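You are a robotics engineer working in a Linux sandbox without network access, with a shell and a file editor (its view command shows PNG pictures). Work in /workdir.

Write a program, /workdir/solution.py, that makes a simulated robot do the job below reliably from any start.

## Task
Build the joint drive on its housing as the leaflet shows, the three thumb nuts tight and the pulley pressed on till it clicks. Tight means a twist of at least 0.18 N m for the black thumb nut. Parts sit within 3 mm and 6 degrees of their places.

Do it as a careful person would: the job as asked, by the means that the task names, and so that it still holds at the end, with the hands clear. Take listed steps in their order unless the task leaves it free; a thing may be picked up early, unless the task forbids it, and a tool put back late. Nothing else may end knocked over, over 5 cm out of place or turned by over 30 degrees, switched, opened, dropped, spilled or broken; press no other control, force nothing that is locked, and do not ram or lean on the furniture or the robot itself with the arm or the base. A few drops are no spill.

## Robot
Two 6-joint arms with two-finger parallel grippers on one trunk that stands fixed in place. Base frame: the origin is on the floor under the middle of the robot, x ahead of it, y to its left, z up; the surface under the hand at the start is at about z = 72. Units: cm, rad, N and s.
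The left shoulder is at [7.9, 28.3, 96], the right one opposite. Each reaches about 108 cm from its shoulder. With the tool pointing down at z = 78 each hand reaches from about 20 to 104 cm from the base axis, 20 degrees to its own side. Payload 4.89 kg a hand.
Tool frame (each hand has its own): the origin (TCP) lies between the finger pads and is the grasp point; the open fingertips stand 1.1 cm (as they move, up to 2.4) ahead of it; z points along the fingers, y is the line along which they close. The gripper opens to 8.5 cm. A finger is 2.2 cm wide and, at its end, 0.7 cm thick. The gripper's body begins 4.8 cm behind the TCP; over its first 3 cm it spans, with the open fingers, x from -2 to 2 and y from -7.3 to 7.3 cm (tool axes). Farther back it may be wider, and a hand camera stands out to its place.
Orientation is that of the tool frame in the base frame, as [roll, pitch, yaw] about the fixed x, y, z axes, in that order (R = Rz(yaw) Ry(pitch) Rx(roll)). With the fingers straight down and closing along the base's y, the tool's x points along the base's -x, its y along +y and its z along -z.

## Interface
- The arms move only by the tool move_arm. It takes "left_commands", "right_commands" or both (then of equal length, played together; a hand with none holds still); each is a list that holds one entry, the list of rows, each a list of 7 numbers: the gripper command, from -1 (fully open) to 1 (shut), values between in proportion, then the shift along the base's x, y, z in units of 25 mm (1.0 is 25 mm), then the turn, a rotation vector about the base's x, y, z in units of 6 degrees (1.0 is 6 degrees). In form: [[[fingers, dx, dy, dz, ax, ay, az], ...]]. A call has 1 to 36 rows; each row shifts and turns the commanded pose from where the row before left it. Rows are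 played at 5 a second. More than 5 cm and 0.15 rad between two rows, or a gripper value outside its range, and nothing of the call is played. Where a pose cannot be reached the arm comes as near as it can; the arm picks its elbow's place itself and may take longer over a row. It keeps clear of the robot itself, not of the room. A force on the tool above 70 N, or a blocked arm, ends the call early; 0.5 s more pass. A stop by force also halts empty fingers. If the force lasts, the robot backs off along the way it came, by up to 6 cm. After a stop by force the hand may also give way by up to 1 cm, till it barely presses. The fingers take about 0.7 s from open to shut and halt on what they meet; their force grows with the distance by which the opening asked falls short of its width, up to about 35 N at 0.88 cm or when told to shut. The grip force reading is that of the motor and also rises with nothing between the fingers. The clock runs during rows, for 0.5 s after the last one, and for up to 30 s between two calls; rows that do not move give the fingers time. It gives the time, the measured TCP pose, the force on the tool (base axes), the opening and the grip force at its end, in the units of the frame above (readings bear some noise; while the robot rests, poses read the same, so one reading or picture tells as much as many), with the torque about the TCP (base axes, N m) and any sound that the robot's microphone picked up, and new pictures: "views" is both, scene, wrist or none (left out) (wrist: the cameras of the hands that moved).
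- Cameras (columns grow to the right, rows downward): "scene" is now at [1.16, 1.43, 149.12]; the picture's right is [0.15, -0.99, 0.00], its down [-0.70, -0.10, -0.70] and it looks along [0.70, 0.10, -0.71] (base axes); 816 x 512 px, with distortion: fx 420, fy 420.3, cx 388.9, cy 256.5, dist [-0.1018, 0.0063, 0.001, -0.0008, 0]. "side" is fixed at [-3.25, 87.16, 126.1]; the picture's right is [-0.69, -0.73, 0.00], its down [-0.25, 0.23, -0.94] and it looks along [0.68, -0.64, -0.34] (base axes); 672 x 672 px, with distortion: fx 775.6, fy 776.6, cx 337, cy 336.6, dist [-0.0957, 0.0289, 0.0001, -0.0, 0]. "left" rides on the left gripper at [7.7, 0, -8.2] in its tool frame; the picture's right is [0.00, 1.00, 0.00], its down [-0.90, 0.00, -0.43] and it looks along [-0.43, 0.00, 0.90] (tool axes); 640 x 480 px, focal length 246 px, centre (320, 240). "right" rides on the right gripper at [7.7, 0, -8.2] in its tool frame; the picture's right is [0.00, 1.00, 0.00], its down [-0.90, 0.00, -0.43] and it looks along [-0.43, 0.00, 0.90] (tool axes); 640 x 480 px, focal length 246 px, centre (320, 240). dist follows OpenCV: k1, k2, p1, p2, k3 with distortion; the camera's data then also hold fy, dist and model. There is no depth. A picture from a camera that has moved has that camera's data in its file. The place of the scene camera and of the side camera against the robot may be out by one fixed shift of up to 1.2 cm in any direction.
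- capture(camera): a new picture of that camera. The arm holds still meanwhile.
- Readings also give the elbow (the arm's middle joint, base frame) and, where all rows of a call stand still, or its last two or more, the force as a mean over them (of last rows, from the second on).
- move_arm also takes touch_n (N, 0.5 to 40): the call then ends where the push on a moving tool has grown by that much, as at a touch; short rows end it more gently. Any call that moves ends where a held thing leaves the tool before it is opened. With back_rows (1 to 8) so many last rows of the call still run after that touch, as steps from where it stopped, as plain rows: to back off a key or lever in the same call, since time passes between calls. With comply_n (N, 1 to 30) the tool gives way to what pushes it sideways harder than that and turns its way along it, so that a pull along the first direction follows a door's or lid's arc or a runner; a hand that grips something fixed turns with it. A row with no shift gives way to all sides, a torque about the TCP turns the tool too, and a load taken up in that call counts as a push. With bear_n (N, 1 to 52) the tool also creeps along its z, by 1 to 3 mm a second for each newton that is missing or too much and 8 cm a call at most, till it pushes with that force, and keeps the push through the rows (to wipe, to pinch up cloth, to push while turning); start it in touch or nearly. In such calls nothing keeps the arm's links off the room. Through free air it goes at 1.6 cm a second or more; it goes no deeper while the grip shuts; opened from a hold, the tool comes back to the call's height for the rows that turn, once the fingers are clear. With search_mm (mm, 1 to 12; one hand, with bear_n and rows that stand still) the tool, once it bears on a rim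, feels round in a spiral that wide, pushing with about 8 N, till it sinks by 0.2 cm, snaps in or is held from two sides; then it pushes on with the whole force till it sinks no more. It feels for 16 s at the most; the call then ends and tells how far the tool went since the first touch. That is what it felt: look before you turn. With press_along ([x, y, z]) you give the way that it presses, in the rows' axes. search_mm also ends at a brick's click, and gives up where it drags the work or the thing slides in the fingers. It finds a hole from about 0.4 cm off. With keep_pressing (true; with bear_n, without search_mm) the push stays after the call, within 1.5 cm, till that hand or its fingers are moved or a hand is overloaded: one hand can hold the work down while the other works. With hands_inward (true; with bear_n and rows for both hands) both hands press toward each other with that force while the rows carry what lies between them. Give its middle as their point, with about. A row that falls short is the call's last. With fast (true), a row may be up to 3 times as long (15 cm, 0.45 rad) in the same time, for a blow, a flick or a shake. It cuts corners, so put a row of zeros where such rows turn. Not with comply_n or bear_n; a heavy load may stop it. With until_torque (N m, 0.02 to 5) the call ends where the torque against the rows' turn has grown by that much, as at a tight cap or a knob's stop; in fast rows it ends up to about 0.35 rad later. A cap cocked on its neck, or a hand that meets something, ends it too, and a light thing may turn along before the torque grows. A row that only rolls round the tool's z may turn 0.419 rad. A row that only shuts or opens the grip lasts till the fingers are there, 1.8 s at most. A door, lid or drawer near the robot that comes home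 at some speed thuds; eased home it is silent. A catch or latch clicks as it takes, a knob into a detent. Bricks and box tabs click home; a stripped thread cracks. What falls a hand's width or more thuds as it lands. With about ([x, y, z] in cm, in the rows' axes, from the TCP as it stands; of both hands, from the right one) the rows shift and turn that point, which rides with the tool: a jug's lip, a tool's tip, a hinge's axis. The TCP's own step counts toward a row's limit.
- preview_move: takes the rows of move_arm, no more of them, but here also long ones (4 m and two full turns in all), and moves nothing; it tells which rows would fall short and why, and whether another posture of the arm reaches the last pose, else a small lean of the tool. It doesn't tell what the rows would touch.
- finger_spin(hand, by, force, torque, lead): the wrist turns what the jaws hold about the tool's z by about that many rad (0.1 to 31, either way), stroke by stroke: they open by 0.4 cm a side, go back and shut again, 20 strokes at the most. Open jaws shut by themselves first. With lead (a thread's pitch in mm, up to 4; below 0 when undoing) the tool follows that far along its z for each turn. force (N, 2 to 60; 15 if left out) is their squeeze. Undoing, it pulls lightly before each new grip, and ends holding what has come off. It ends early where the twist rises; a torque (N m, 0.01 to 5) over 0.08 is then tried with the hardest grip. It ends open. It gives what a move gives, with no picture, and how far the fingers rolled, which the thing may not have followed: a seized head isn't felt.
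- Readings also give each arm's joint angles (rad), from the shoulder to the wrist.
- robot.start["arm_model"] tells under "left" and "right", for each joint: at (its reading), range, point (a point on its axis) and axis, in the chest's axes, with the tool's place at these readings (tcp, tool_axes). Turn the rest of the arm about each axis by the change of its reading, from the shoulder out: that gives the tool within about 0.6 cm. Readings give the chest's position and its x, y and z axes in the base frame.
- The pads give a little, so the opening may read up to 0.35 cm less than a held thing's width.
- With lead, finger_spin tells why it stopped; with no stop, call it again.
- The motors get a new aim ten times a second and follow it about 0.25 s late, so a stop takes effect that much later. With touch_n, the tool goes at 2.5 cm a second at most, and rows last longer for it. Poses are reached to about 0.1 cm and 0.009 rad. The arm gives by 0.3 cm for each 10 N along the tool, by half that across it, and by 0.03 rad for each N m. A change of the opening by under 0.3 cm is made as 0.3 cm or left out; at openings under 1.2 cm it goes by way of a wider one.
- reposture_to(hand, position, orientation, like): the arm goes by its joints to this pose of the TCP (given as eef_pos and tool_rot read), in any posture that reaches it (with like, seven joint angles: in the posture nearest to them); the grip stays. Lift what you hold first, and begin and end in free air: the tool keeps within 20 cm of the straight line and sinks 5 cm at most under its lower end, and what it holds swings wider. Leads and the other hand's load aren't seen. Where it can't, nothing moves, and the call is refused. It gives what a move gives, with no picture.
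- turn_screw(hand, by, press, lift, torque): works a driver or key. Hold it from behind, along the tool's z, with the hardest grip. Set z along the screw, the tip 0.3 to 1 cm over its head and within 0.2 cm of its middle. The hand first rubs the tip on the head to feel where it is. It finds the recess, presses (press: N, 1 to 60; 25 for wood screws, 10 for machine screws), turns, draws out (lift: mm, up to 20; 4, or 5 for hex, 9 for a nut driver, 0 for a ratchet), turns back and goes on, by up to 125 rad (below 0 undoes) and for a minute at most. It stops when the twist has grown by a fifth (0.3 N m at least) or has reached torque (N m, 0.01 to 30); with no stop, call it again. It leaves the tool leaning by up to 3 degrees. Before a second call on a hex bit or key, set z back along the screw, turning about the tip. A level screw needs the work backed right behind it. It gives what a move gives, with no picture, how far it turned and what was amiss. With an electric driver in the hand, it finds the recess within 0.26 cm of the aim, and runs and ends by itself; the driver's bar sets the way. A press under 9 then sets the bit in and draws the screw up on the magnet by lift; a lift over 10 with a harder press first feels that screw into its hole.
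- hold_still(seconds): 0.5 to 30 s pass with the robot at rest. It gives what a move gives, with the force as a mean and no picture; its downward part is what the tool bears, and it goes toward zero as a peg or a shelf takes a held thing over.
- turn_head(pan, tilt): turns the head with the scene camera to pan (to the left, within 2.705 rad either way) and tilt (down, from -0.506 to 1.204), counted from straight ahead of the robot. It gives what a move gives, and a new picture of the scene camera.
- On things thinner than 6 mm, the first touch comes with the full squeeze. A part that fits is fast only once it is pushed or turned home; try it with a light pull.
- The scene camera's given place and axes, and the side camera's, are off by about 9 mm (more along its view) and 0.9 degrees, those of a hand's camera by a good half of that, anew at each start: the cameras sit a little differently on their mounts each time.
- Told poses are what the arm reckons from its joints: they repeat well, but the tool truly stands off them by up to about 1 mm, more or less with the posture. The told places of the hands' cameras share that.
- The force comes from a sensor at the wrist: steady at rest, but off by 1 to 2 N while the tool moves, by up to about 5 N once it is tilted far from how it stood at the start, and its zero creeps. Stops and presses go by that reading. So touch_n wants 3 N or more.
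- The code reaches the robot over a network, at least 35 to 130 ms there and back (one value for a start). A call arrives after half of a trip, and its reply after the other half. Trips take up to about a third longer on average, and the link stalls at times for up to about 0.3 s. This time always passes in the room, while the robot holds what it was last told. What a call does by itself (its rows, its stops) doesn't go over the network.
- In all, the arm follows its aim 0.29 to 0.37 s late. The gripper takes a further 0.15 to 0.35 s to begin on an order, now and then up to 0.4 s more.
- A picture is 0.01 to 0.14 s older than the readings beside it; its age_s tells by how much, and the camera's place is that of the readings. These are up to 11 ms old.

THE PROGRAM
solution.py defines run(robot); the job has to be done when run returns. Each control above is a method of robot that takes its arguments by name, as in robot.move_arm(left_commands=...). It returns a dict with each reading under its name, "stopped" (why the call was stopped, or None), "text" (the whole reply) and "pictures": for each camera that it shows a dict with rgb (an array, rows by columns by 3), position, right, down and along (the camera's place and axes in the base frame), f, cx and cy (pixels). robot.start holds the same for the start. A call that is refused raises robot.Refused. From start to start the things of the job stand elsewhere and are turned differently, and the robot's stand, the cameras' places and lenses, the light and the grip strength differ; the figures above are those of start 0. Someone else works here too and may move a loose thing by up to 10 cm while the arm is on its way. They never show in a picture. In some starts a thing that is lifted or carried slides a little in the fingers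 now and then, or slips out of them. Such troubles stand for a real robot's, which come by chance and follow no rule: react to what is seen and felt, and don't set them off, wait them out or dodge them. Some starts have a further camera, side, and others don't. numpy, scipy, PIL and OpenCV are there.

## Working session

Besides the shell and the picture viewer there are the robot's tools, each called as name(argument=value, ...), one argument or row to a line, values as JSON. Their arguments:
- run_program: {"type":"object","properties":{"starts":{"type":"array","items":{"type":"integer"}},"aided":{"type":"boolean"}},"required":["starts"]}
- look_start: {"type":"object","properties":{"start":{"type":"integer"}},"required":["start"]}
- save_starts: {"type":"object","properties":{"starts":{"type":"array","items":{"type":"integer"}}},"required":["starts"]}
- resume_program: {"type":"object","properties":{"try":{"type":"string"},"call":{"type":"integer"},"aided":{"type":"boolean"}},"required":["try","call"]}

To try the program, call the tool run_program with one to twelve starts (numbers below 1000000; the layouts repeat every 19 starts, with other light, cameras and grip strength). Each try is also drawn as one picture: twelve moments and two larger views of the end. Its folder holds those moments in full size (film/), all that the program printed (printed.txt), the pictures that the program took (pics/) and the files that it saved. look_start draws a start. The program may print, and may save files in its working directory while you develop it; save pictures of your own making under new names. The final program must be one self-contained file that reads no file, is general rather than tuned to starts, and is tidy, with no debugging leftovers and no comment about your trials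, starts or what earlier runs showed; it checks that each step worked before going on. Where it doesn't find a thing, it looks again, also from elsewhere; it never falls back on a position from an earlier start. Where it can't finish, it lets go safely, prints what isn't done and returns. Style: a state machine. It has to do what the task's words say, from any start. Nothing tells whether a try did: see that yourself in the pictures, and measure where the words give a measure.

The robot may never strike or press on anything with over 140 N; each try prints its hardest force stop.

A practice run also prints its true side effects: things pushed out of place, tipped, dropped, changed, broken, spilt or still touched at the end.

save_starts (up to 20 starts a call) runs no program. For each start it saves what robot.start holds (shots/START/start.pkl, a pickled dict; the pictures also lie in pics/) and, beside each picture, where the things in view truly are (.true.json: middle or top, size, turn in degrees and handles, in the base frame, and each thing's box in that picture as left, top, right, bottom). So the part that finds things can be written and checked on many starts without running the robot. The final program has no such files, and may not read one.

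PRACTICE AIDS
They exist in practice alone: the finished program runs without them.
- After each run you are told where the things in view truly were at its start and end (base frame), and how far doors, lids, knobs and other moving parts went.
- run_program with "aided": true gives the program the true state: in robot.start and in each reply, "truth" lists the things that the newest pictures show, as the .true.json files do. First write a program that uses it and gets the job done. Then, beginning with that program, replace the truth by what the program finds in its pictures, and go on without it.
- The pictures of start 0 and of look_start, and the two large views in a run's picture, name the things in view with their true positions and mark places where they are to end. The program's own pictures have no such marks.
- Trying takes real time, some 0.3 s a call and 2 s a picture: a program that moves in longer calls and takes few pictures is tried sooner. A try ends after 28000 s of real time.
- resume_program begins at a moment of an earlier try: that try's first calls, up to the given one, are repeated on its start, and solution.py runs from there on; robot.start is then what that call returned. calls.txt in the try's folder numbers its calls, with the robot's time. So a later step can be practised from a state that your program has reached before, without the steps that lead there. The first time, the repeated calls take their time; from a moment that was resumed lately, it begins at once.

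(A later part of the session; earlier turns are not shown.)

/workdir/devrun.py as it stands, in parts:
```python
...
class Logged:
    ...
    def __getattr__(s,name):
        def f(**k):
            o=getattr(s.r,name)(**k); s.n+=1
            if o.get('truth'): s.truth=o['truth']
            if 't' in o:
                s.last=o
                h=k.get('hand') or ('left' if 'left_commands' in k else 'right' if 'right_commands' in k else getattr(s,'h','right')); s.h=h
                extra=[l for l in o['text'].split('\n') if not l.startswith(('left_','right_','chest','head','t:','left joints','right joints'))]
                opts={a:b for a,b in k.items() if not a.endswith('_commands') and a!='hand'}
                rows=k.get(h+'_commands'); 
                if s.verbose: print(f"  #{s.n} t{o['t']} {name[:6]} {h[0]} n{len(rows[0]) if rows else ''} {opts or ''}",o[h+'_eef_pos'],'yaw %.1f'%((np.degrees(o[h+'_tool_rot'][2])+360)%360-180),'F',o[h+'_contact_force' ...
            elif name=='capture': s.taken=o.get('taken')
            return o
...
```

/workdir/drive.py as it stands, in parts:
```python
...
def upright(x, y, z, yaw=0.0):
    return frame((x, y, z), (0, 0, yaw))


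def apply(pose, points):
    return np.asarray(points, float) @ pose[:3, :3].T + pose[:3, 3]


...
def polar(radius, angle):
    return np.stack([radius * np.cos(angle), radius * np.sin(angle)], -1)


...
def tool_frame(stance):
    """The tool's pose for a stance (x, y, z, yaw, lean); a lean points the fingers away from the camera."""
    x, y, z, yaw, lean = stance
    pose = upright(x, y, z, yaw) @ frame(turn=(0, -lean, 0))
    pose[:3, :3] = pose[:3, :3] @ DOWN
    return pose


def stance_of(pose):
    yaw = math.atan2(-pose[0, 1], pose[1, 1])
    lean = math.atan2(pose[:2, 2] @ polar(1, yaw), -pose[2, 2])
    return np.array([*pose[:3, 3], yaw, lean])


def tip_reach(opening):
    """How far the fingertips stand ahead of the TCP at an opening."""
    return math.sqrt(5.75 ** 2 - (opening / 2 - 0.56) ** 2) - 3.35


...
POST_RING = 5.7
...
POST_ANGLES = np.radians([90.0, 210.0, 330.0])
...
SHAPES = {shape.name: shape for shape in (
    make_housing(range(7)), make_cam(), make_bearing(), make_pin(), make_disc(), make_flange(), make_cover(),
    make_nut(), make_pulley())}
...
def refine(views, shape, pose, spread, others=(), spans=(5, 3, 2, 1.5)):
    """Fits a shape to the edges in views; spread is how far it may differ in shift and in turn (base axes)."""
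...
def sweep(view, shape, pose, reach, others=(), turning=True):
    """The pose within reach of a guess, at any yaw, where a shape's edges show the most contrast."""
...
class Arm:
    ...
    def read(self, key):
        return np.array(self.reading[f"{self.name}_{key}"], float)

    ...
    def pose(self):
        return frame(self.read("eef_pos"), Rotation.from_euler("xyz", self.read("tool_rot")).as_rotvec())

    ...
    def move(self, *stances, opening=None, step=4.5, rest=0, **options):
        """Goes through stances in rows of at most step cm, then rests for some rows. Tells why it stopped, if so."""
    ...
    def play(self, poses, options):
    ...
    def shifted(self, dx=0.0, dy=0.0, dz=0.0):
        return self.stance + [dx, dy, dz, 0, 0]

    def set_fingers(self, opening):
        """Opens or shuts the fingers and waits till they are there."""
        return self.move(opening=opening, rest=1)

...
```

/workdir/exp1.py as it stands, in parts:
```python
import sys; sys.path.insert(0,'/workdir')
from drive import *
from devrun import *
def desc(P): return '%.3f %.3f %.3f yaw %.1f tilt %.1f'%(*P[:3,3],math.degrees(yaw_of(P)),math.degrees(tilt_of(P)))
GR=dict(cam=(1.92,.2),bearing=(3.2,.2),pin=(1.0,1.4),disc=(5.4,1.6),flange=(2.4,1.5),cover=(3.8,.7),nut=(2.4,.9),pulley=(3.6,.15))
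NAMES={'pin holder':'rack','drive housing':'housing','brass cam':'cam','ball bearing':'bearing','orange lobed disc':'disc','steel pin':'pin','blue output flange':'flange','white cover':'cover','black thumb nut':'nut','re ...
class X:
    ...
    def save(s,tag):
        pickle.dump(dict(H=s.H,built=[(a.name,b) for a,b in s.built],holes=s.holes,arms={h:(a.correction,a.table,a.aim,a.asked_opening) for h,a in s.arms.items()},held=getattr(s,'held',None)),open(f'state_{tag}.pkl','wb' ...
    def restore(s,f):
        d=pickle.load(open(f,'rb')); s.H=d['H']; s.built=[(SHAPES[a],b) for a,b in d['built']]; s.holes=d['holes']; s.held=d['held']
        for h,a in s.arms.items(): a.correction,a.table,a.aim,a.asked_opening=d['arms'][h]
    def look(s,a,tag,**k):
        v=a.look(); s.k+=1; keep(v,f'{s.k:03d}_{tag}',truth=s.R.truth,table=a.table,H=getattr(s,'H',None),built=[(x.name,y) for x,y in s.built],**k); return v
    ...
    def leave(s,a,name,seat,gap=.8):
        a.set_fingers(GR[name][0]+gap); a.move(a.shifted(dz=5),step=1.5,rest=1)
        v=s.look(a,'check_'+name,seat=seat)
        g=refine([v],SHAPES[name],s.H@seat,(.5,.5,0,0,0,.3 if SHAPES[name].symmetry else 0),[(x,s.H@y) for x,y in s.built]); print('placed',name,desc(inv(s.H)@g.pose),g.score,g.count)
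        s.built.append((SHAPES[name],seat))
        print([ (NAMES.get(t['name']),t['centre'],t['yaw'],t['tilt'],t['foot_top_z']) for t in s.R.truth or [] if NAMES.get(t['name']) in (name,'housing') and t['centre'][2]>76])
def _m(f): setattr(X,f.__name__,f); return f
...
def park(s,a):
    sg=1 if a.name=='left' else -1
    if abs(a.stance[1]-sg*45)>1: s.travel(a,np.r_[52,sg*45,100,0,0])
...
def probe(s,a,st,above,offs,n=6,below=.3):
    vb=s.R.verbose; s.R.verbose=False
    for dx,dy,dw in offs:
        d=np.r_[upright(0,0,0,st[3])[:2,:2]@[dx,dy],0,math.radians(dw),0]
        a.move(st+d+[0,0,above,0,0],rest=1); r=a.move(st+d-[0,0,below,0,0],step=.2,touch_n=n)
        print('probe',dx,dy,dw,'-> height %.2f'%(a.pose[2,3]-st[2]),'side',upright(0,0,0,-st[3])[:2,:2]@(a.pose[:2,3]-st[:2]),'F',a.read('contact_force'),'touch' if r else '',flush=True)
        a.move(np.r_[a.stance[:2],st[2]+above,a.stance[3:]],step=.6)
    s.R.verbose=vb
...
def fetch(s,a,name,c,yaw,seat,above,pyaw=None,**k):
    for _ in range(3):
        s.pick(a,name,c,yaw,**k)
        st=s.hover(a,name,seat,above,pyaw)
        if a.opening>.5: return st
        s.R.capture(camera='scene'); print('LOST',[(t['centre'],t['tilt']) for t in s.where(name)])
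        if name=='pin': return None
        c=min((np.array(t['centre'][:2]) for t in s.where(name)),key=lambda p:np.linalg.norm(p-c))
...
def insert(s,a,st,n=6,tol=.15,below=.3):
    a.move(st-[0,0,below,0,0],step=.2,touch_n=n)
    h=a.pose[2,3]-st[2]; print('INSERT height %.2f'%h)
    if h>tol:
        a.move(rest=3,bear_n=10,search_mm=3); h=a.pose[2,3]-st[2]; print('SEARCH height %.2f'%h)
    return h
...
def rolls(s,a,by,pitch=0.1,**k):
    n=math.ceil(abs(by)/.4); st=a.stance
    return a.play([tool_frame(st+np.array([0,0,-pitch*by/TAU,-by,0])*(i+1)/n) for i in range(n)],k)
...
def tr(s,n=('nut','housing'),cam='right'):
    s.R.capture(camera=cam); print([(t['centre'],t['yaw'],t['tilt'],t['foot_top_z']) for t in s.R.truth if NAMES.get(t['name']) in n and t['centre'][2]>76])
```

```bash
cd /workdir && cat > solution.py <<'E'
import sys; sys.path.insert(0,'/workdir')
from exp1 import *
def run(robot):
    x=X(robot); a=x.arms['right']; l=x.arms['left']
    x.restore('/workdir/runs/016_start16/state_tighten.pkl'); x.R.n=499; l.aim=l.pose
    a.set_fingers(3.6); a.move(a.shifted(dz=6),rest=1); l.move(l.shifted(dz=5),rest=1); l.move(l.shifted(dy=15,dz=5))
    N=(x.H@upright(*polar(POST_RING,POST_ANGLES[1]),0))[:2,3]; A=(x.H@upright(*polar(POST_RING,POST_ANGLES[0]),0))[:2,3]
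    hs=np.r_[0,0,0,math.radians(75),math.radians(45)]; hs[:3]=np.r_[N,a.table+10.65]-apply(tool_frame(hs),[.98,0,2.26])
    a.move(hs+[0,-5,8,0,0],opening=0); a.move(hs+[0,0,2,0,0],rest=1); a.move(hs-[0,0,1,0,0],step=.2,touch_n=4); print('holder height',a.pose[2,3]-hs[2])
    a.move(rest=4,bear_n=20,press_along=[0,0,-1],keep_pressing=True)
    y0=math.radians(20)
    l.move(np.r_[A+[0,8],92,y0,0],opening=3.6); l.move(np.r_[A,89,y0,0],rest=1)
    v=x.look(l,'over_nut'); f=refine([v],SHAPES['nut'],sweep(v,SHAPES['nut'],upright(*A,l.table+8.5),1),(1,1,0,0,0,.3)); print(desc(f.pose),f.score)
    st=np.r_[f.pose[:2,3],l.table+8.5+.9+tip_reach(2.4),y0,0]
    l.move(st+[0,0,2,0,0],rest=1); l.move(st,step=.5,touch_n=5); l.set_fingers(0)
    def rep(tag,o):
        x.R.capture(camera='left')
        print(tag,'yaw %.1f'%math.degrees(stance_of(l.pose)[3]),'T %.2f'%T,'w',l.opening,l.read('contact_force'),[(t['yaw'],t['foot_top_z'][0]) for t in x.R.truth if NAMES.get(t['name']) in('nut','housing') and t['centre'][2]>76],[s for s in o['text'].split('\n') if 'heard' in s],flush=True)
    def regrip(back):
        l.set_fingers(3.5); x.rolls(l,-back,0); l.set_fingers(0)
    x.R.verbose=False
    for k in range(8):
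        r=x.rolls(l,2.356,until_torque=.1); T=l.read('ft_torque')[2]; rep(f'spin {r}',x.R.last)
        if r: break
        regrip(2.356)
    x.save('snug')
    for k in range(22):
        l.play([tool_frame(l.stance-[0,0,0,.035*(i+1),0]) for i in range(2)],{}); T=l.read('ft_torque')[2]; rep(k,x.R.last)
    for k in range(4):
        regrip(.785+.2)
        l.play([tool_frame(l.stance-[0,0,0,.03*(i+1),0]) for i in range(30)],{}); T=l.read('ft_torque')[2]; rep('force',x.R.last)
    x.R.verbose=True
    l.set_fingers(3.6); l.move(l.shifted(dz=6),rest=1); x.park(l); a.aim=a.pose; a.move(a.shifted(dz=6)); x.save('tight')
    seat=upright(0,0,9.5)
    st=x.fetch(a,'pulley',[65.1,-28.9],0,seat,2.3,.3); x.save('pulley_hover')
    x.probe(a,st,1.5,[(0,0,0),(.07,0,0),(-.07,0,0),(0,.07,0),(0,-.07,0)],n=4)
    a.move(st+[0,0,1.5,0,0],rest=1); a.move(st-[0,0,.3,0,0],step=.2,touch_n=4); x.tr(['pulley'])
    if a.pose[2,3]-st[2]>1.05: a.move(rest=3,bear_n=8,search_mm=3)
    for f in (8,12,16,20,25,30): a.move(rest=5,bear_n=f); print('height',a.pose[2,3]-st[2])
    x.tr(['pulley','housing','flange'])
    x.leave(a,'pulley',seat); x.save('pulley')
E
```

```text
(no output)
```

resume_program(
  try="016_start16",
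  call=499,
  aided=true,
)

```text
start 16: the program ran to its end; ended at 1092 s after 146 calls; force stops 0; side effects: none; picture: runs/018_start16/film.png
truly, at the start (base frame, cm): drive housing middle [80.8, -1.4, 76.6], turned 63.0 degrees; brass cam middle [72.1, -16.9, 72.5], turned -180.0 degrees; ball bearing middle [67.2, 3.2, 72.5], turned 162.0 degrees; orange lobed disc middle [81.5, -25.8, 73.1], turned -157.0 degrees; steel pin middle [79.3, -15.2, 73.2], turned -152.0 degrees; steel pin middle [66.0, -1.6, 73.2], turned 59.0 degrees; steel pin middle [70.7, -4.9, 73.2], turned 77.0 degrees; steel pin middle [72.5, 9.7, 73.2], turned -135.0 degrees; steel pin middle [59.8, 6.7, 73.2], turned 52.0 degrees; steel pin middle [78.4, 18.5, 73.2], turned 4.0 degrees; blue output flange middle [74.1, -38.2, 74.1], turned -59.0 degrees; white cover middle [91.1, 23.2, 72.9], turned -94.0 degrees; black thumb nut middle [84.4, -34.7, 73.0], turned -169.0 degrees; black thumb nut middle [84.4, -14.6, 73.0], turned -19.0 degrees; black thumb nut middle [62.0, -13.3, 73.0], turned -42.0 degrees; red pulley middle [65.1, -28.9, 72.8], turned -149.0 degrees
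truly, at the end (base frame, cm): drive housing middle [82.4, -1.5, 76.6], turned 41.0 degrees; ball bearing middle [83.2, -1.9, 78.0], turned -112.0 degrees; orange lobed disc middle [83.1, -1.9, 78.6], turned -140.0 degrees; steel pin middle [94.4, 8.2, 73.2], turned 86.0 degrees; steel pin middle [81.3, -5.8, 77.9], turned -85.0 degrees; steel pin middle [79.7, 0.3, 77.9], turned 22.0 degrees; steel pin middle [85.9, 0.5, 77.9], turned 118.0 degrees; steel pin middle [84.8, -5.6, 77.9], turned 164.0 degrees; steel pin middle [82.8, 1.9, 77.9], turned -83.0 degrees; blue output flange middle [82.9, -2.1, 80.6], turned -79.0 degrees; white cover middle [84.3, -1.9, 80.6], turned -79.0 degrees; black thumb nut middle [81.0, -7.5, 81.4], turned -97.0 degrees; black thumb nut middle [83.4, -12.2, 73.0], turned -44.0 degrees; black thumb nut middle [79.2, 2.2, 81.4], turned 81.0 degrees; red pulley middle [82.9, -2.1, 82.4], turned -132.0 degrees; pin holder middle [70.2, 20.0, 72.5], turned -90.0 degrees
430908 153
held pulley [ 0.181 -0.07   2.489] -1.5028317768937796e-15 0.5805835723876953 79
  #617 t1051.7 move_a r n2  [83.07, -2.01, 86.09] yaw 17.0 F [-0.1, 0.0, 0.0] T [0.03, 0.0, 0.02] w 3.56 42.6 
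seat stance [83.007 -1.991 84.094  0.3    0.   ]
STATE pulley_hover after call 617
probe 0 0 0 -> height 0.20 side [ 0.064 -0.071] F [ 0.3 -1.   0.5] touch
probe 0.07 0 0 -> height 0.21 side [ 0.071 -0.083] F [ 0.3 -1.   0.2] touch
probe -0.07 0 0 -> height 0.95 side [-0.033 -0.082] F [ 0.8 -0.6 -0.8] touch
probe 0 0.07 0 -> height 0.98 side [ 0.054 -0.005] F [ 0.2 -2.5 -1.2] touch
probe 0 -0.07 0 -> height 0.20 side [-0.002 -0.082] F [ 0.6 -0.3  0.1] touch
  #633 t1074.8 move_a r n2  [83.04, -2.05, 85.55] yaw 17.4 F [0.7, 0.0, -1.2] T [0.03, 0.11, -0.02] w 3.56 43.2 
  #634 t1077.1 move_a r n9 {'touch_n': 4} [83.01, -2.08, 84.31] yaw 17.4 F [0.3, -0.6, 0.6] T [0.1, 0.02, 0.01] w 3.56 43.0 stopped in row 9 (right hand): TOUCH
[([82.9, -2.1, 82.5], -132.0, 0, [81.7, 83.3])]
  #636 t1078.9 move_a r n5 {'bear_n': 8} [83.03, -2.07, 84.3] yaw 17.4 F [-0.7, -0.7, 6.8] T [0.03, 0.06, 0.01] w 3.56 42.7 
height 0.2060774235984013
  #637 t1080.6 move_a r n5 {'bear_n': 12} [83.04, -2.07, 84.29] yaw 17.4 F [-2.0, -1.5, 12.2] T [0.04, 0.13, 0.01] w 3.56 42.7 
height 0.1960774235984104
  #638 t1082.3 move_a r n5 {'bear_n': 16} [83.05, -2.07, 84.28] yaw 17.4 F [-3.2, -2.0, 15.7] T [0.05, 0.06, 0.02] w 3.56 42.6 
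height 0.1860774235984053
  #639 t1084.0 move_a r n5 {'bear_n': 20} [83.06, -2.07, 84.17] yaw 17.4 F [-4.3, -4.5, 19.3] T [0.0, 0.16, 0.01] w 3.56 42.5 heard: snap
height 0.07607742359840586
  #640 t1085.8 move_a r n5 {'bear_n': 25} [83.06, -2.07, 84.1] yaw 17.4 F [-3.7, -2.9, 24.4] T [0.02, 0.03, -0.01] w 3.56 42.5 
height 0.006077423598398468
  #641 t1087.5 move_a r n5 {'bear_n': 30} [83.07, -2.07, 84.08] yaw 17.4 F [-5.0, -3.6, 28.7] T [0.02, 0.09, -0.01] w 3.56 43.1 
height -0.013922576401597553
[([82.4, -1.5, 76.6], 41.0, 0, [72.0, 81.2]), ([82.9, -2.1, 80.6], -79.0, 0, [78.5, 82.7]), ([82.9, -2.1, 82.4], -132.0, 0, [81.6, 83.2])]
  #643 t1089.7 move_a r n1  [83.09, -2.08, 84.08] yaw 17.4 F [0.2, -0.5, -0.3] T [0.1, 0.03, 0.0] w 4.45 0.1 
  #644 t1091.4 move_a r n5  [83.02, -1.98, 87.37] yaw 17.4 F [-0.2, -0.5, -1.1] T [0.1, -0.04, 0.0] w 4.45 0.1 
placed pulley 0.111 -0.085 9.500 yaw 0.0 tilt 0.0 0.6000000238418579 90
[('housing', [82.4, -1.5, 76.6], 41.0, 0, [72.0, 81.2]), ('pulley', [82.9, -2.1, 82.4], -132.0, 0, [81.6, 83.2])]
STATE pulley after call 645
```

```bash
cd /workdir && cut -c1-230 runs/018_start16/printed.txt | head -66 | grep -v "^  #50[0-3]"; grep -n "^held pul\|^in hand\|^found\|^around\|^housing" runs/018_start16/printed.txt
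```

```text
  #504 t905.9 move_a r n7  [80.88, -13.29, 93.06] yaw 75.0 F [0.4, 0.0, 0.5] T [-0.03, 0.08, -0.01] w 0.0 34.9 
  #505 t907.4 move_a r n3  [80.88, -8.37, 86.96] yaw 74.9 F [0.6, -0.9, 0.8] T [0.0, 0.07, 0.04] w 0.0 34.9 
  #506 t910.6 move_a r n15 {'touch_n': 4} [80.87, -8.38, 84.88] yaw 74.9 F [0.4, -0.1, 1.9] T [-0.03, 0.05, 0.02] w 0.0 34.5 stopped in row 14 (right hand): TOUCH
holder height -0.16654706309012113
  #507 t912.2 move_a r n4 {'bear_n': 20, 'press_along': [0, 0, -1], 'keep_pressing': True} [80.86, -8.4, 84.85] yaw 75.3 F [-3.6, -2.4, 20.5] T [0.06, 0.11, -0.01] w 0.0 32.6 
  #508 t916.6 move_a l n14  [79.17, 10.23, 91.24] yaw 20.3 F [0.2, -0.1, 0.1] T [0.0, 0.03, 0.03] w 3.6 0.0 
  #509 t917.9 move_a l n3  [79.05, 2.16, 88.95] yaw 20.2 F [0.4, 0.6, 0.9] T [-0.09, 0.05, 0.01] w 3.6 0.0 
79.208 2.136 80.433 yaw -1.0 tilt 0.0 0.47722458839416504
  #511 t919.1 move_a l n2  [79.19, 2.14, 85.71] yaw 20.3 F [-0.1, -0.6, 0.7] T [0.06, -0.01, 0.02] w 3.6 0.0 
  #512 t920.8 move_a l n5 {'touch_n': 5} [79.2, 2.11, 83.67] yaw 19.9 F [0.2, -0.6, 0.7] T [0.06, 0.01, 0.01] w 3.6 0.0 
  #513 t922.3 move_a l n1  [79.21, 2.16, 83.68] yaw 19.9 F [0.2, 2.3, 0.9] T [0.03, -0.05, 0.04] w 2.48 43.2 
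spin None yaw -115.4 T 0.04 w 2.45 [-7.3 -3.   2.6] [(42.0, 72.0), (-96.0, 80.4), (-136.0, 80.5)] []
spin None yaw -115.3 T 0.05 w 2.39 [-4.9 -3.5  2.2] [(42.0, 72.0), (-96.0, 80.4), (88.0, 80.4)] []
spin None yaw -115.4 T 0.04 w 2.39 [-5.9 -1.4  1.2] [(42.0, 72.0), (-96.0, 80.3), (-48.0, 80.4)] []
spin None yaw -115.4 T 0.03 w 2.39 [-6.4 -1.8  1.2] [(41.0, 72.0), (-96.0, 80.3), (176.0, 80.4)] []
spin stopped in row 4 (left hand): the torque grew by the amount asked; the commanded pose is now the measured one yaw -28.1 T -0.09 w 2.39 [ 1.  -1.3  0.5] [(41.0, 72.0), (-96.0, 80.4), (132.0, 80.4)] []
STATE snug after call 535
0 yaw -27.5 T 0.11 w 2.39 [ 1.8 -0.6  0.7] [(41.0, 72.0), (-96.0, 80.4), (130.0, 80.4)] []
1 yaw -31.7 T 0.23 w 2.39 [2.4 0.2 0.4] [(41.0, 72.0), (-96.0, 80.4), (126.0, 80.4)] []
2 yaw -35.5 T 0.25 w 2.39 [ 1.2 -0.5  0.3] [(41.0, 72.0), (-96.0, 80.4), (122.0, 80.4)] []
3 yaw -39.7 T 0.21 w 2.39 [ 2.2 -1.2  0.4] [(41.0, 72.0), (-96.0, 80.4), (118.0, 80.4)] []
4 yaw -43.5 T 0.34 w 2.39 [-1.5 -0.2  0.2] [(41.0, 72.0), (-96.0, 80.4), (114.0, 80.4)] []
5 yaw -47.3 T 0.38 w 2.39 [ 3.4 -0.5  0.4] [(41.0, 72.0), (-97.0, 80.4), (111.0, 80.4)] []
6 yaw -51.8 T 0.33 w 2.39 [2.3 0.5 0.2] [(41.0, 72.0), (-97.0, 80.4), (107.0, 80.4)] []
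7 yaw -55.1 T 0.48 w 2.39 [ 1.8 -1.3  0.6] [(41.0, 72.0), (-97.0, 80.4), (104.0, 80.4)] []
8 yaw -59.2 T 0.57 w 2.45 [ 2.8 -1.   0.7] [(41.0, 72.0), (-97.0, 80.4), (100.0, 80.4)] []
9 yaw -63.3 T 0.60 w 2.45 [ 0.8 -0.7  0.2] [(41.0, 72.0), (-97.0, 80.4), (96.0, 80.4)] []
10 yaw -67.1 T 0.63 w 2.45 [ 2.2 -0.6  0.4] [(41.0, 72.0), (-97.0, 80.4), (93.0, 80.4)] []
11 yaw -70.9 T 0.69 w 2.45 [ 2.4 -0.2  0. ] [(41.0, 72.0), (-97.0, 80.4), (90.0, 80.4)] []
12 yaw -75.3 T 0.61 w 2.48 [1.3 0.6 0.6] [(41.0, 72.0), (-97.0, 80.4), (88.0, 80.4)] []
13 yaw -79.4 T 0.52 w 2.52 [1.4 0.  0.1] [(41.0, 72.0), (-97.0, 80.4), (87.0, 80.4)] []
14 yaw -83.6 T 0.50 w 2.56 [ 4.8 -0.4  0.5] [(41.0, 72.0), (-97.0, 80.4), (86.0, 80.4)] []
15 yaw -87.4 T 0.45 w 2.56 [ 5.9 -1.2  0.5] [(41.0, 72.0), (-97.0, 80.4), (86.0, 80.4)] []
16 yaw -91.6 T 0.41 w 2.59 [4.6 1.6 0.6] [(41.0, 72.0), (-97.0, 80.4), (86.0, 80.4)] []
17 yaw -95.9 T 0.32 w 2.59 [1.8 0.  0.2] [(41.0, 72.0), (-97.0, 80.4), (86.0, 80.4)] []
18 yaw -100.1 T 0.26 w 2.56 [2.  2.  0.4] [(41.0, 72.0), (-97.0, 80.3), (85.0, 80.4)] []
19 yaw -104.0 T 0.17 w 2.56 [ 2.9 -0.4  0.4] [(41.0, 72.0), (-97.0, 80.3), (85.0, 80.4)] []
20 yaw -108.3 T 0.07 w 2.52 [1.7 1.7 0.9] [(41.0, 72.0), (-97.0, 80.3), (86.0, 80.4)] []
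21 yaw -112.5 T -0.05 w 2.45 [ 1.6 -0.5  0.4] [(41.0, 72.0), (-97.0, 80.3), (86.0, 80.4)] []
force yaw -107.3 T 0.08 w 2.52 [ 2.4 -0.8  0. ] [(41.0, 72.0), (-97.0, 80.4), (85.0, 80.4)] []
force yaw -102.5 T 0.23 w 2.56 [4.6 1.2 0.1] [(40.0, 72.0), (-97.0, 80.4), (83.0, 80.4)] []
force yaw -97.3 T 0.32 w 2.59 [ 4.8 -0.8  0. ] [(40.0, 72.0), (-98.0, 80.4), (82.0, 80.4)] []
force yaw -92.3 T 0.44 w 2.56 [3.3 0.1 0.6] [(41.0, 72.0), (-97.0, 80.4), (81.0, 80.4)] []
  #600 t1027.9 move_a l n1  [79.08, 2.12, 83.45] yaw -93.2 F [0.1, -0.4, 0.9] T [0.05, 0.01, 0.01] w 3.64 0.0 
  #601 t1029.2 move_a l n3  [79.09, 2.14, 89.47] yaw -93.2 F [0.4, -0.5, 0.6] T [0.04, 0.03, -0.01] w 3.64 0.0 
  #602 t1033.1 move_a l n16  [51.99, 44.94, 100.02] yaw -0.1 F [0.2, -0.5, 0.2] T [0.06, 0.03, 0.01] w 3.64 0.1 
  #603 t1034.2 move_a l n2  [52.01, 44.92, 100.01] yaw -0.1 F [0.3, -0.8, 0.3] T [0.1, 0.03, 0.0] w 3.64 0.0 
  #604 t1035.3 move_a r n2  [80.88, -8.32, 89.88] yaw 74.8 F [0.3, -0.2, -0.6] T [0.08, 0.0, -0.02] w 0.0 34.7 
STATE tight after call 604
  #605 t1038.6 move_a r n13  [65.1, -28.9, 87.19] yaw 0.1 F [0.4, 0.3, 0.0] T [-0.02, 0.07, 0.0] w 5.36 0.1 
  #606 t1040.2 move_a r n4  [65.1, -28.91, 77.89] yaw 0.1 F [0.5, -0.3, -0.4] T [0.05, 0.08, -0.01] w 5.36 0.1 
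found pulley 65.196 -28.887 72.106 yaw 0.0 tilt 0.0 0.644444465637207 90
  #608 t1041.4 move_a r n2  [65.23, -28.88, 76.87] yaw 0.1 F [0.5, -0.3, 0.0] T [0.06, 0.06, 0.02] w 5.36 0.0 
  #609 t1043.1 move_a r n5 {'touch_n': 5} [65.25, -28.92, 74.54] yaw 0.1 F [-0.1, 0.0, -0.3] T [0.0, -0.02, 0.01] w 5.36 0.0 
around pulley 65.148 -28.915 72.106 yaw 0.0 tilt 0.0 0.6838997602462769 90
  #611 t1044.7 move_a r n1  [65.24, -28.93, 74.54] yaw 0.1 F [-0.3, 0.0, -0.4] T [-0.01, -0.04, 0.01] w 3.56 42.8 
in hand expected [0.029 0.    2.489]
  #612 t1046.0 move_a r n3  [65.22, -28.91, 77.5] yaw 0.1 F [0.2, -0.6, -1.1] T [0.11, 0.03, 0.0] w 3.56 42.7 
held pulley [ 0.085 -0.051  2.488] -1.565872671198039e-17 0.549385666847229 79
  #614 t1049.4 move_a r n12  [82.98, -1.97, 87.04] yaw 17.1 F [0.6, -0.5, -0.7] T [0.1, 0.07, 0.01] w 3.56 42.6 
  #615 t1050.5 move_a r n2  [83.0, -2.02, 86.41] yaw 17.0 F [0.1, 0.1, -0.6] T [-0.01, 0.02, 0.0] w 3.56 43.2 
housing 82.941 -2.065 72.103 yaw 41.0 tilt 0.0 0.8692810535430908 153
56:found pulley 65.196 -28.887 72.106 yaw 0.0 tilt 0.0 0.644444465637207 90
59:around pulley 65.148 -28.915 72.106 yaw 0.0 tilt 0.0 0.6838997602462769 90
61:in hand expected [0.029 0.    2.489]
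63:held pulley [ 0.085 -0.051  2.488] -1.565872671198039e-17 0.549385666847229 79
66:housing 82.941 -2.065 72.103 yaw 41.0 tilt 0.0 0.8692810535430908 153
67:held pulley [ 0.181 -0.07   2.489] -1.5028317768937796e-15 0.5805835723876953 79
```

```bash
cd /workdir; ls; ls src my; cat build.sh; wc -l src/*.py exp1.py devrun.py my/*.py; cat src/00_head.py src/10_geometry.py src/20_shapes.py
```

```text
__pycache__
build.sh
devlib.py
devrun.py
drive.py
exp1.py
my
pics
runs
shots
solution.py
src
start0
my:
a.png
b.png
cal0.py
cal1.py
cal2.py
cal_left0.npy
cal_right16.npy
dv.py
e1.py
e2.py
geo.py
leafrow0.png
leafrow1.png
leafrow2.png
m1.py
m2.py
m3.py
meas.py
scenes0.png
scenes12.png
scenes18.png
scenes6.png
t1.py

src:
00_head.py
10_geometry.py
20_shapes.py
30_vision.py
40_arm.py
#!/bin/bash
cd /workdir; cat src/*.py > drive.py
   15 src/00_head.py
   94 src/10_geometry.py
  157 src/20_shapes.py
  139 src/30_vision.py
  143 src/40_arm.py
  118 exp1.py
   24 devrun.py
   37 my/cal0.py
   27 my/cal1.py
   36 my/cal2.py
   25 my/dv.py
   16 my/e1.py
   15 my/e2.py
   41 my/geo.py
    8 my/m1.py
    9 my/m2.py
   52 my/m3.py
   19 my/meas.py
   14 my/t1.py
  989 total
"""Builds the joint drive."""
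import math
from collections import namedtuple

import cv2
import numpy as np
from numpy.linalg import inv
from scipy import ndimage
from scipy.optimize import least_squares
from scipy.spatial.transform import Rotation

TAU = 2 * math.pi
TABLE_GUESS = 72.0


# ---------------------------------------------------------------- geometry

DOWN = np.diag([-1.0, 1.0, -1.0])


def frame(position=(0, 0, 0), turn=(0, 0, 0)):
    """A 4 x 4 pose from a position and a rotation vector."""
    pose = np.eye(4)
    pose[:3, :3] = Rotation.from_rotvec(turn).as_matrix()
    pose[:3, 3] = position
    return pose


def upright(x, y, z, yaw=0.0):
    return frame((x, y, z), (0, 0, yaw))


def apply(pose, points):
    return np.asarray(points, float) @ pose[:3, :3].T + pose[:3, 3]


def yaw_of(pose):
    return math.atan2(pose[1, 0], pose[0, 0])


def tilt_of(pose):
    return math.acos(min(1.0, pose[2, 2]))


def wrap(angle, period=TAU):
    return (angle + period / 2) % period - period / 2


def polar(radius, angle):
    return np.stack([radius * np.cos(angle), radius * np.sin(angle)], -1)


def unit(vectors):
    return vectors / np.maximum(np.linalg.norm(vectors, axis=-1, keepdims=True), 1e-9)


def tool_frame(stance):
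    """The tool's pose for a stance (x, y, z, yaw, lean); a lean points the fingers away from the camera."""
    x, y, z, yaw, lean = stance
    pose = upright(x, y, z, yaw) @ frame(turn=(0, -lean, 0))
    pose[:3, :3] = pose[:3, :3] @ DOWN
    return pose


def stance_of(pose):
    yaw = math.atan2(-pose[0, 1], pose[1, 1])
    lean = math.atan2(pose[:2, 2] @ polar(1, yaw), -pose[2, 2])
    return np.array([*pose[:3, 3], yaw, lean])


def tip_reach(opening):
    """How far the fingertips stand ahead of the TCP at an opening."""
    return math.sqrt(5.75 ** 2 - (opening / 2 - 0.56) ** 2) - 3.35


def hits_columns(columns, eye, points, near, far, grow=0.0):
    """Whether the lines eye + t (point - eye), near < t < far, meet upright columns (x, y, r, low, high)."""
    if len(columns) == 0:
        return np.zeros(len(points), bool)
    way = (points - eye)[:, None, :]
    rise = np.where(np.abs(way[..., 2]) < 1e-6, 1e-6, way[..., 2])
    t_low, t_high = (columns[:, 3] - grow - eye[2]) / rise, (columns[:, 4] + grow - eye[2]) / rise
    first, last = np.maximum(np.minimum(t_low, t_high), near), np.minimum(np.maximum(t_low, t_high), far)
    offset = columns[:, :2] - eye[:2]
    nearest = (offset * way[..., :2]).sum(-1) / np.maximum((way[..., :2] ** 2).sum(-1), 1e-9)
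    miss = np.clip(nearest, first, np.maximum(first, last))[..., None] * way[..., :2] - offset
    return ((first < last) & ((miss ** 2).sum(-1) < (columns[:, 2] + grow) ** 2)).any(1)


def hits_boxes(boxes, eye, points):
    """Whether the lines from the eye to the points pass through boxes (least corner, greatest corner)."""
    way = (points - eye)[:, None, :]
    way = np.where(np.abs(way) < 1e-6, 1e-6, way)
    one, other = (boxes[:, 0] - eye) / way, (boxes[:, 1] - eye) / way
    first, last = np.minimum(one, other).max(-1), np.maximum(one, other).min(-1)
    return (np.maximum(first, 0) < np.minimum(last, 1)).any(1)


def finger_boxes(opening):
    """Boxes round the two fingers and the gripper's body, in the tool frame."""
    half, tip = opening / 2, tip_reach(opening)
    side = [((-1.15, half, tip - 3.9), (1.15, half + 0.8, tip + 0.05)),
            ((-1.0, half + 0.5, tip - 3.9), (1.0, half + 1.5, tip - 1.6)),
            ((-2.0, half - 0.3, tip - 6.0), (2.0, half + 3.2, tip - 3.7)),
            ((-2.0, 0.0, -8.0), (2.0, 5.9 + 0.35 * half, -3.6))]
    mirrored = [((a[0], -b[1], a[2]), (b[0], -a[1], b[2])) for a, b in side]
    return np.array(side + mirrored)


# ---------------------------------------------------------------- the parts

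PLATE = 5.5
PIN_RING = 4.0
POST_RING = 5.7
SHOULDER = 7.8
STUD_TOP = 9.2
THROW = 0.3
PEG_RING = 2.3
PIN_ANGLES = np.arange(7) * TAU / 7
POST_ANGLES = np.radians([90.0, 210.0, 330.0])
PEG_ANGLES = np.radians(30.0) + np.arange(6) * TAU / 6

# Each tint is greater on a part than beside it.
TINTS = {
    "dark": lambda r, g, b: -0.30 * np.log(r + g + b + 60),
    "light": lambda r, g, b: 0.50 * np.log(r + g + b + 60),
    "orange": lambda r, g, b: (1.5 * r - 0.5 * g - b) / (r + g + b + 100),
    "blue": lambda r, g, b: (b - r) / (r + g + b + 100),
    "red": lambda r, g, b: 1.5 * (r - g) / (r + g + b + 100),
    "brass": lambda r, g, b: (r + g - 2 * b) / (r + g + b + 100),
    "grey": lambda r, g, b: 2.5 * (b - r) / (r + g + b + 30),
    "white": lambda r, g, b: (3.0 * b - 2.0 * r) / (r + g + b + 250),
}


class Wall:
    """An upright wall round a closed outline. Without height it is a mark or a hole's rim on a top face."""

    def __init__(self, outline, low, high, tint, hollow=False, axis=None):
        ahead = unit(np.roll(outline, -1, 0) - np.roll(outline, 1, 0))
        self.outline, self.low, self.high, self.tint, self.axis = outline, low, high, tint, axis
        self.outward = ahead[:, ::-1] * ([-1, 1] if hollow else [1, -1])

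    def samples(self, eye):
        """Points of the wall's silhouette, with the way along it and the way out of the part."""
        facing = ((eye[:2] - self.outline) * self.outward).sum(1) > 0
        points = np.c_[self.outline, np.where(facing == (eye[2] > self.low), self.low, self.high)]
        outward = np.c_[self.outward, np.zeros(len(points))]
        along = np.cross(outward, [0, 0, 1])
        if self.axis is not None and self.high - self.low > 0.7:
            centre, radius = self.axis
            offset = eye[:2] - centre
            distance = np.linalg.norm(offset)
            if distance > 3 * radius:
                heights = np.arange(self.low + 0.15, self.high - 0.1, 0.2)
                angles = math.atan2(offset[1], offset[0]) + np.array([-1, 1]) * math.acos(radius / distance)
                flank = np.repeat(polar(1, angles), len(heights), 0)
                points = np.r_[points, np.c_[centre + radius * flank, np.tile(heights, 2)]]
                outward = np.r_[outward, np.c_[flank, np.zeros(len(flank))]]
                along = np.r_[along, np.tile([0, 0, 1], (len(flank), 1))]
        return points, along, outward


def turns(count):
    return np.arange(count) * TAU / count


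def round_wall(centre, radius, low, high, tint, hollow=False):
    outline = np.asarray(centre) + polar(radius, turns(int(12 + 22 * radius)))
    return Wall(outline, low, high, tint, hollow, None if hollow else (np.asarray(centre), radius))


def rim(centre, radius, height, tint):
    return round_wall(centre, radius, height, height, tint, hollow=True)


class Shape:
    """A kind of thing: the walls that pictures show of it, and columns (x, y, r, low, high) that fill it."""

    def __init__(self, name, walls, columns, symmetry):
        self.name, self.walls, self.columns, self.symmetry = name, walls, np.array(columns, float), symmetry
        self.radius = (np.hypot(*self.columns[:, :2].T) + self.columns[:, 2]).max()
        self.height = self.columns[:, 4].max()

    def edges(self, eye):
        """The edges seen from a point in the shape's frame: points, along, outward and tint of each sample."""
        parts = [wall.samples(eye) for wall in self.walls]
        points, along, outward = (np.concatenate(field) for field in zip(*parts))
        counts = [len(part[0]) for part in parts]
        tints = np.repeat([list(TINTS).index(wall.tint) for wall in self.walls], counts)
        flat = np.repeat([wall.low == wall.high for wall in self.walls], counts)
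        lifted = points + np.where(flat[:, None], [0, 0, 0.03], 0.1 * outward)
        hidden = hits_columns(self.columns, eye, lifted, 0, 1) | (~flat & hits_columns(self.columns, eye, lifted, 1, 9))
        return points[~hidden], along[~hidden], outward[~hidden], tints[~hidden]


def make_housing(holes):
    posts = polar(POST_RING, POST_ANGLES)
    stack = [(0.75, 0.0, 4.3), (0.85, 4.3, PLATE), (0.67, PLATE, SHOULDER)]
    walls = [round_wall((0, 0), 5.1, 4.3, PLATE, "dark")]
    walls += [round_wall(post, *piece, "dark") for post in posts for piece in stack]
    walls += [rim(polar(PIN_RING, PIN_ANGLES[k]), 0.51, PLATE, "light") for k in holes]
    columns = [(0, 0, 5.1, 4.3, PLATE), (0, 0, 2.8, 0.6, 4.3), (0, 0, 0.35, PLATE, PLATE + 1.7)]
    columns += [(*post, *piece) for post in posts for piece in stack + [(0.3, SHOULDER, STUD_TOP)]]
    return Shape("housing", walls, columns, TAU)


def make_cam():
    keyhole = polar(0.44, turns(28))
    keyhole[:, 0] = np.minimum(keyhole[:, 0], 0.35) - THROW
    walls = [round_wall((0, 0), 0.96, 0.03, 0.97, "brass"), Wall(keyhole, 1.0, 1.0, "brass", hollow=True)]
    return Shape("cam", walls, [(0, 0, 0.96, 0, 1.0)], TAU)


def make_bearing():
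    walls = [round_wall((0, 0), 1.4, 1.0, 1.0, "red"), rim((0, 0), 1.2, 1.0, "red")]
    return Shape("bearing", walls, [(0, 0, 1.6, 0, 1.0)], 0)


def make_disc():
    angles = turns(120)
    outline = polar(3.48 - 0.29 * np.cos(6 * angles) - 0.035 * np.cos(12 * angles), angles)
    columns = [(0, 0, 3.1, 0, 1.0)] + [(*lobe, 1.1, 0, 1.0) for lobe in polar(2.6, PEG_ANGLES)]
    columns += [(*peg, 0.4, 1.0, 2.2) for peg in polar(PEG_RING, PEG_ANGLES)]
    return Shape("disc", [Wall(outline, 0, 1.0, "orange"), rim((0, 0), 1.62, 1.0, "orange")], columns, TAU / 6)


def make_flange():
    walls = [round_wall((0, 0), 3.4, 0, 0.7, "blue")]
    walls += [rim(hole, 0.73, 0.7, "blue") for hole in polar(PEG_RING, PEG_ANGLES)]
    return Shape("flange", walls, [(0, 0, 3.4, 0, 0.7), (0, 0, 1.2, 0.7, 3.0), (0, 0, 0.6, 3.0, 4.2)], TAU / 6)


def make_cover():
    flank = np.linspace((2.0, -1.1), (POST_RING, -0.85), 16, endpoint=False)
    end = (POST_RING, 0) + polar(0.85, np.linspace(-TAU / 4, TAU / 4, 13))
    arm = np.r_[flank, end, flank[::-1] * (1, -1), polar(2.28, np.radians(np.linspace(36, 84, 9)))]
    outline = np.concatenate([arm @ upright(0, 0, 0, angle)[:2, :2].T for angle in POST_ANGLES])
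    walls = [Wall(outline, 0, 0.55, "white"), rim((0, 0), 1.23, 1.75, "white")]
    walls += [rim(hole, 0.3, 0.55, "white") for hole in polar(POST_RING, POST_ANGLES)]
    columns = [(0, 0, 2.25, 0, 0.55), (0, 0, 1.9, 0.55, 1.75)]
    columns += [(*polar(out, angle), 0.85, 0, 0.55) for angle in POST_ANGLES for out in np.linspace(2.7, POST_RING, 5)]
    return Shape("cover", walls, columns, TAU / 3)


def make_nut():
    angles = turns(64)
    walls = [Wall(polar(1.23 + 0.06 * np.cos(8 * angles), angles), 0.8, 2.0, "dark"), rim((0, 0), 0.34, 2.0, "light")]
    return Shape("nut", walls, [(0, 0, 1.17, 0.8, 2.0), (0, 0, 0.7, 0, 0.8)], TAU / 8)


def make_pin():
    walls = [round_wall((0, 0), 0.5, 0.12, 2.25, "grey"), round_wall((0, 0), 0.39, 2.4, 2.4, "grey")]
    return Shape("pin", walls, [(0, 0, 0.5, 0, 2.25), (0, 0, 0.39, 2.25, 2.4)], 0)


def make_pulley():
    walls = [round_wall((0, 0), 1.79, 0, 1.6, "red"), rim((0, 0), 0.63, 1.6, "red")]
    return Shape("pulley", walls, [(0, 0, 1.79, 0, 1.6)], 0)


SHAPES = {shape.name: shape for shape in (
    make_housing(range(7)), make_cam(), make_bearing(), make_pin(), make_disc(), make_flange(), make_cover(),
    make_nut(), make_pulley())}
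```

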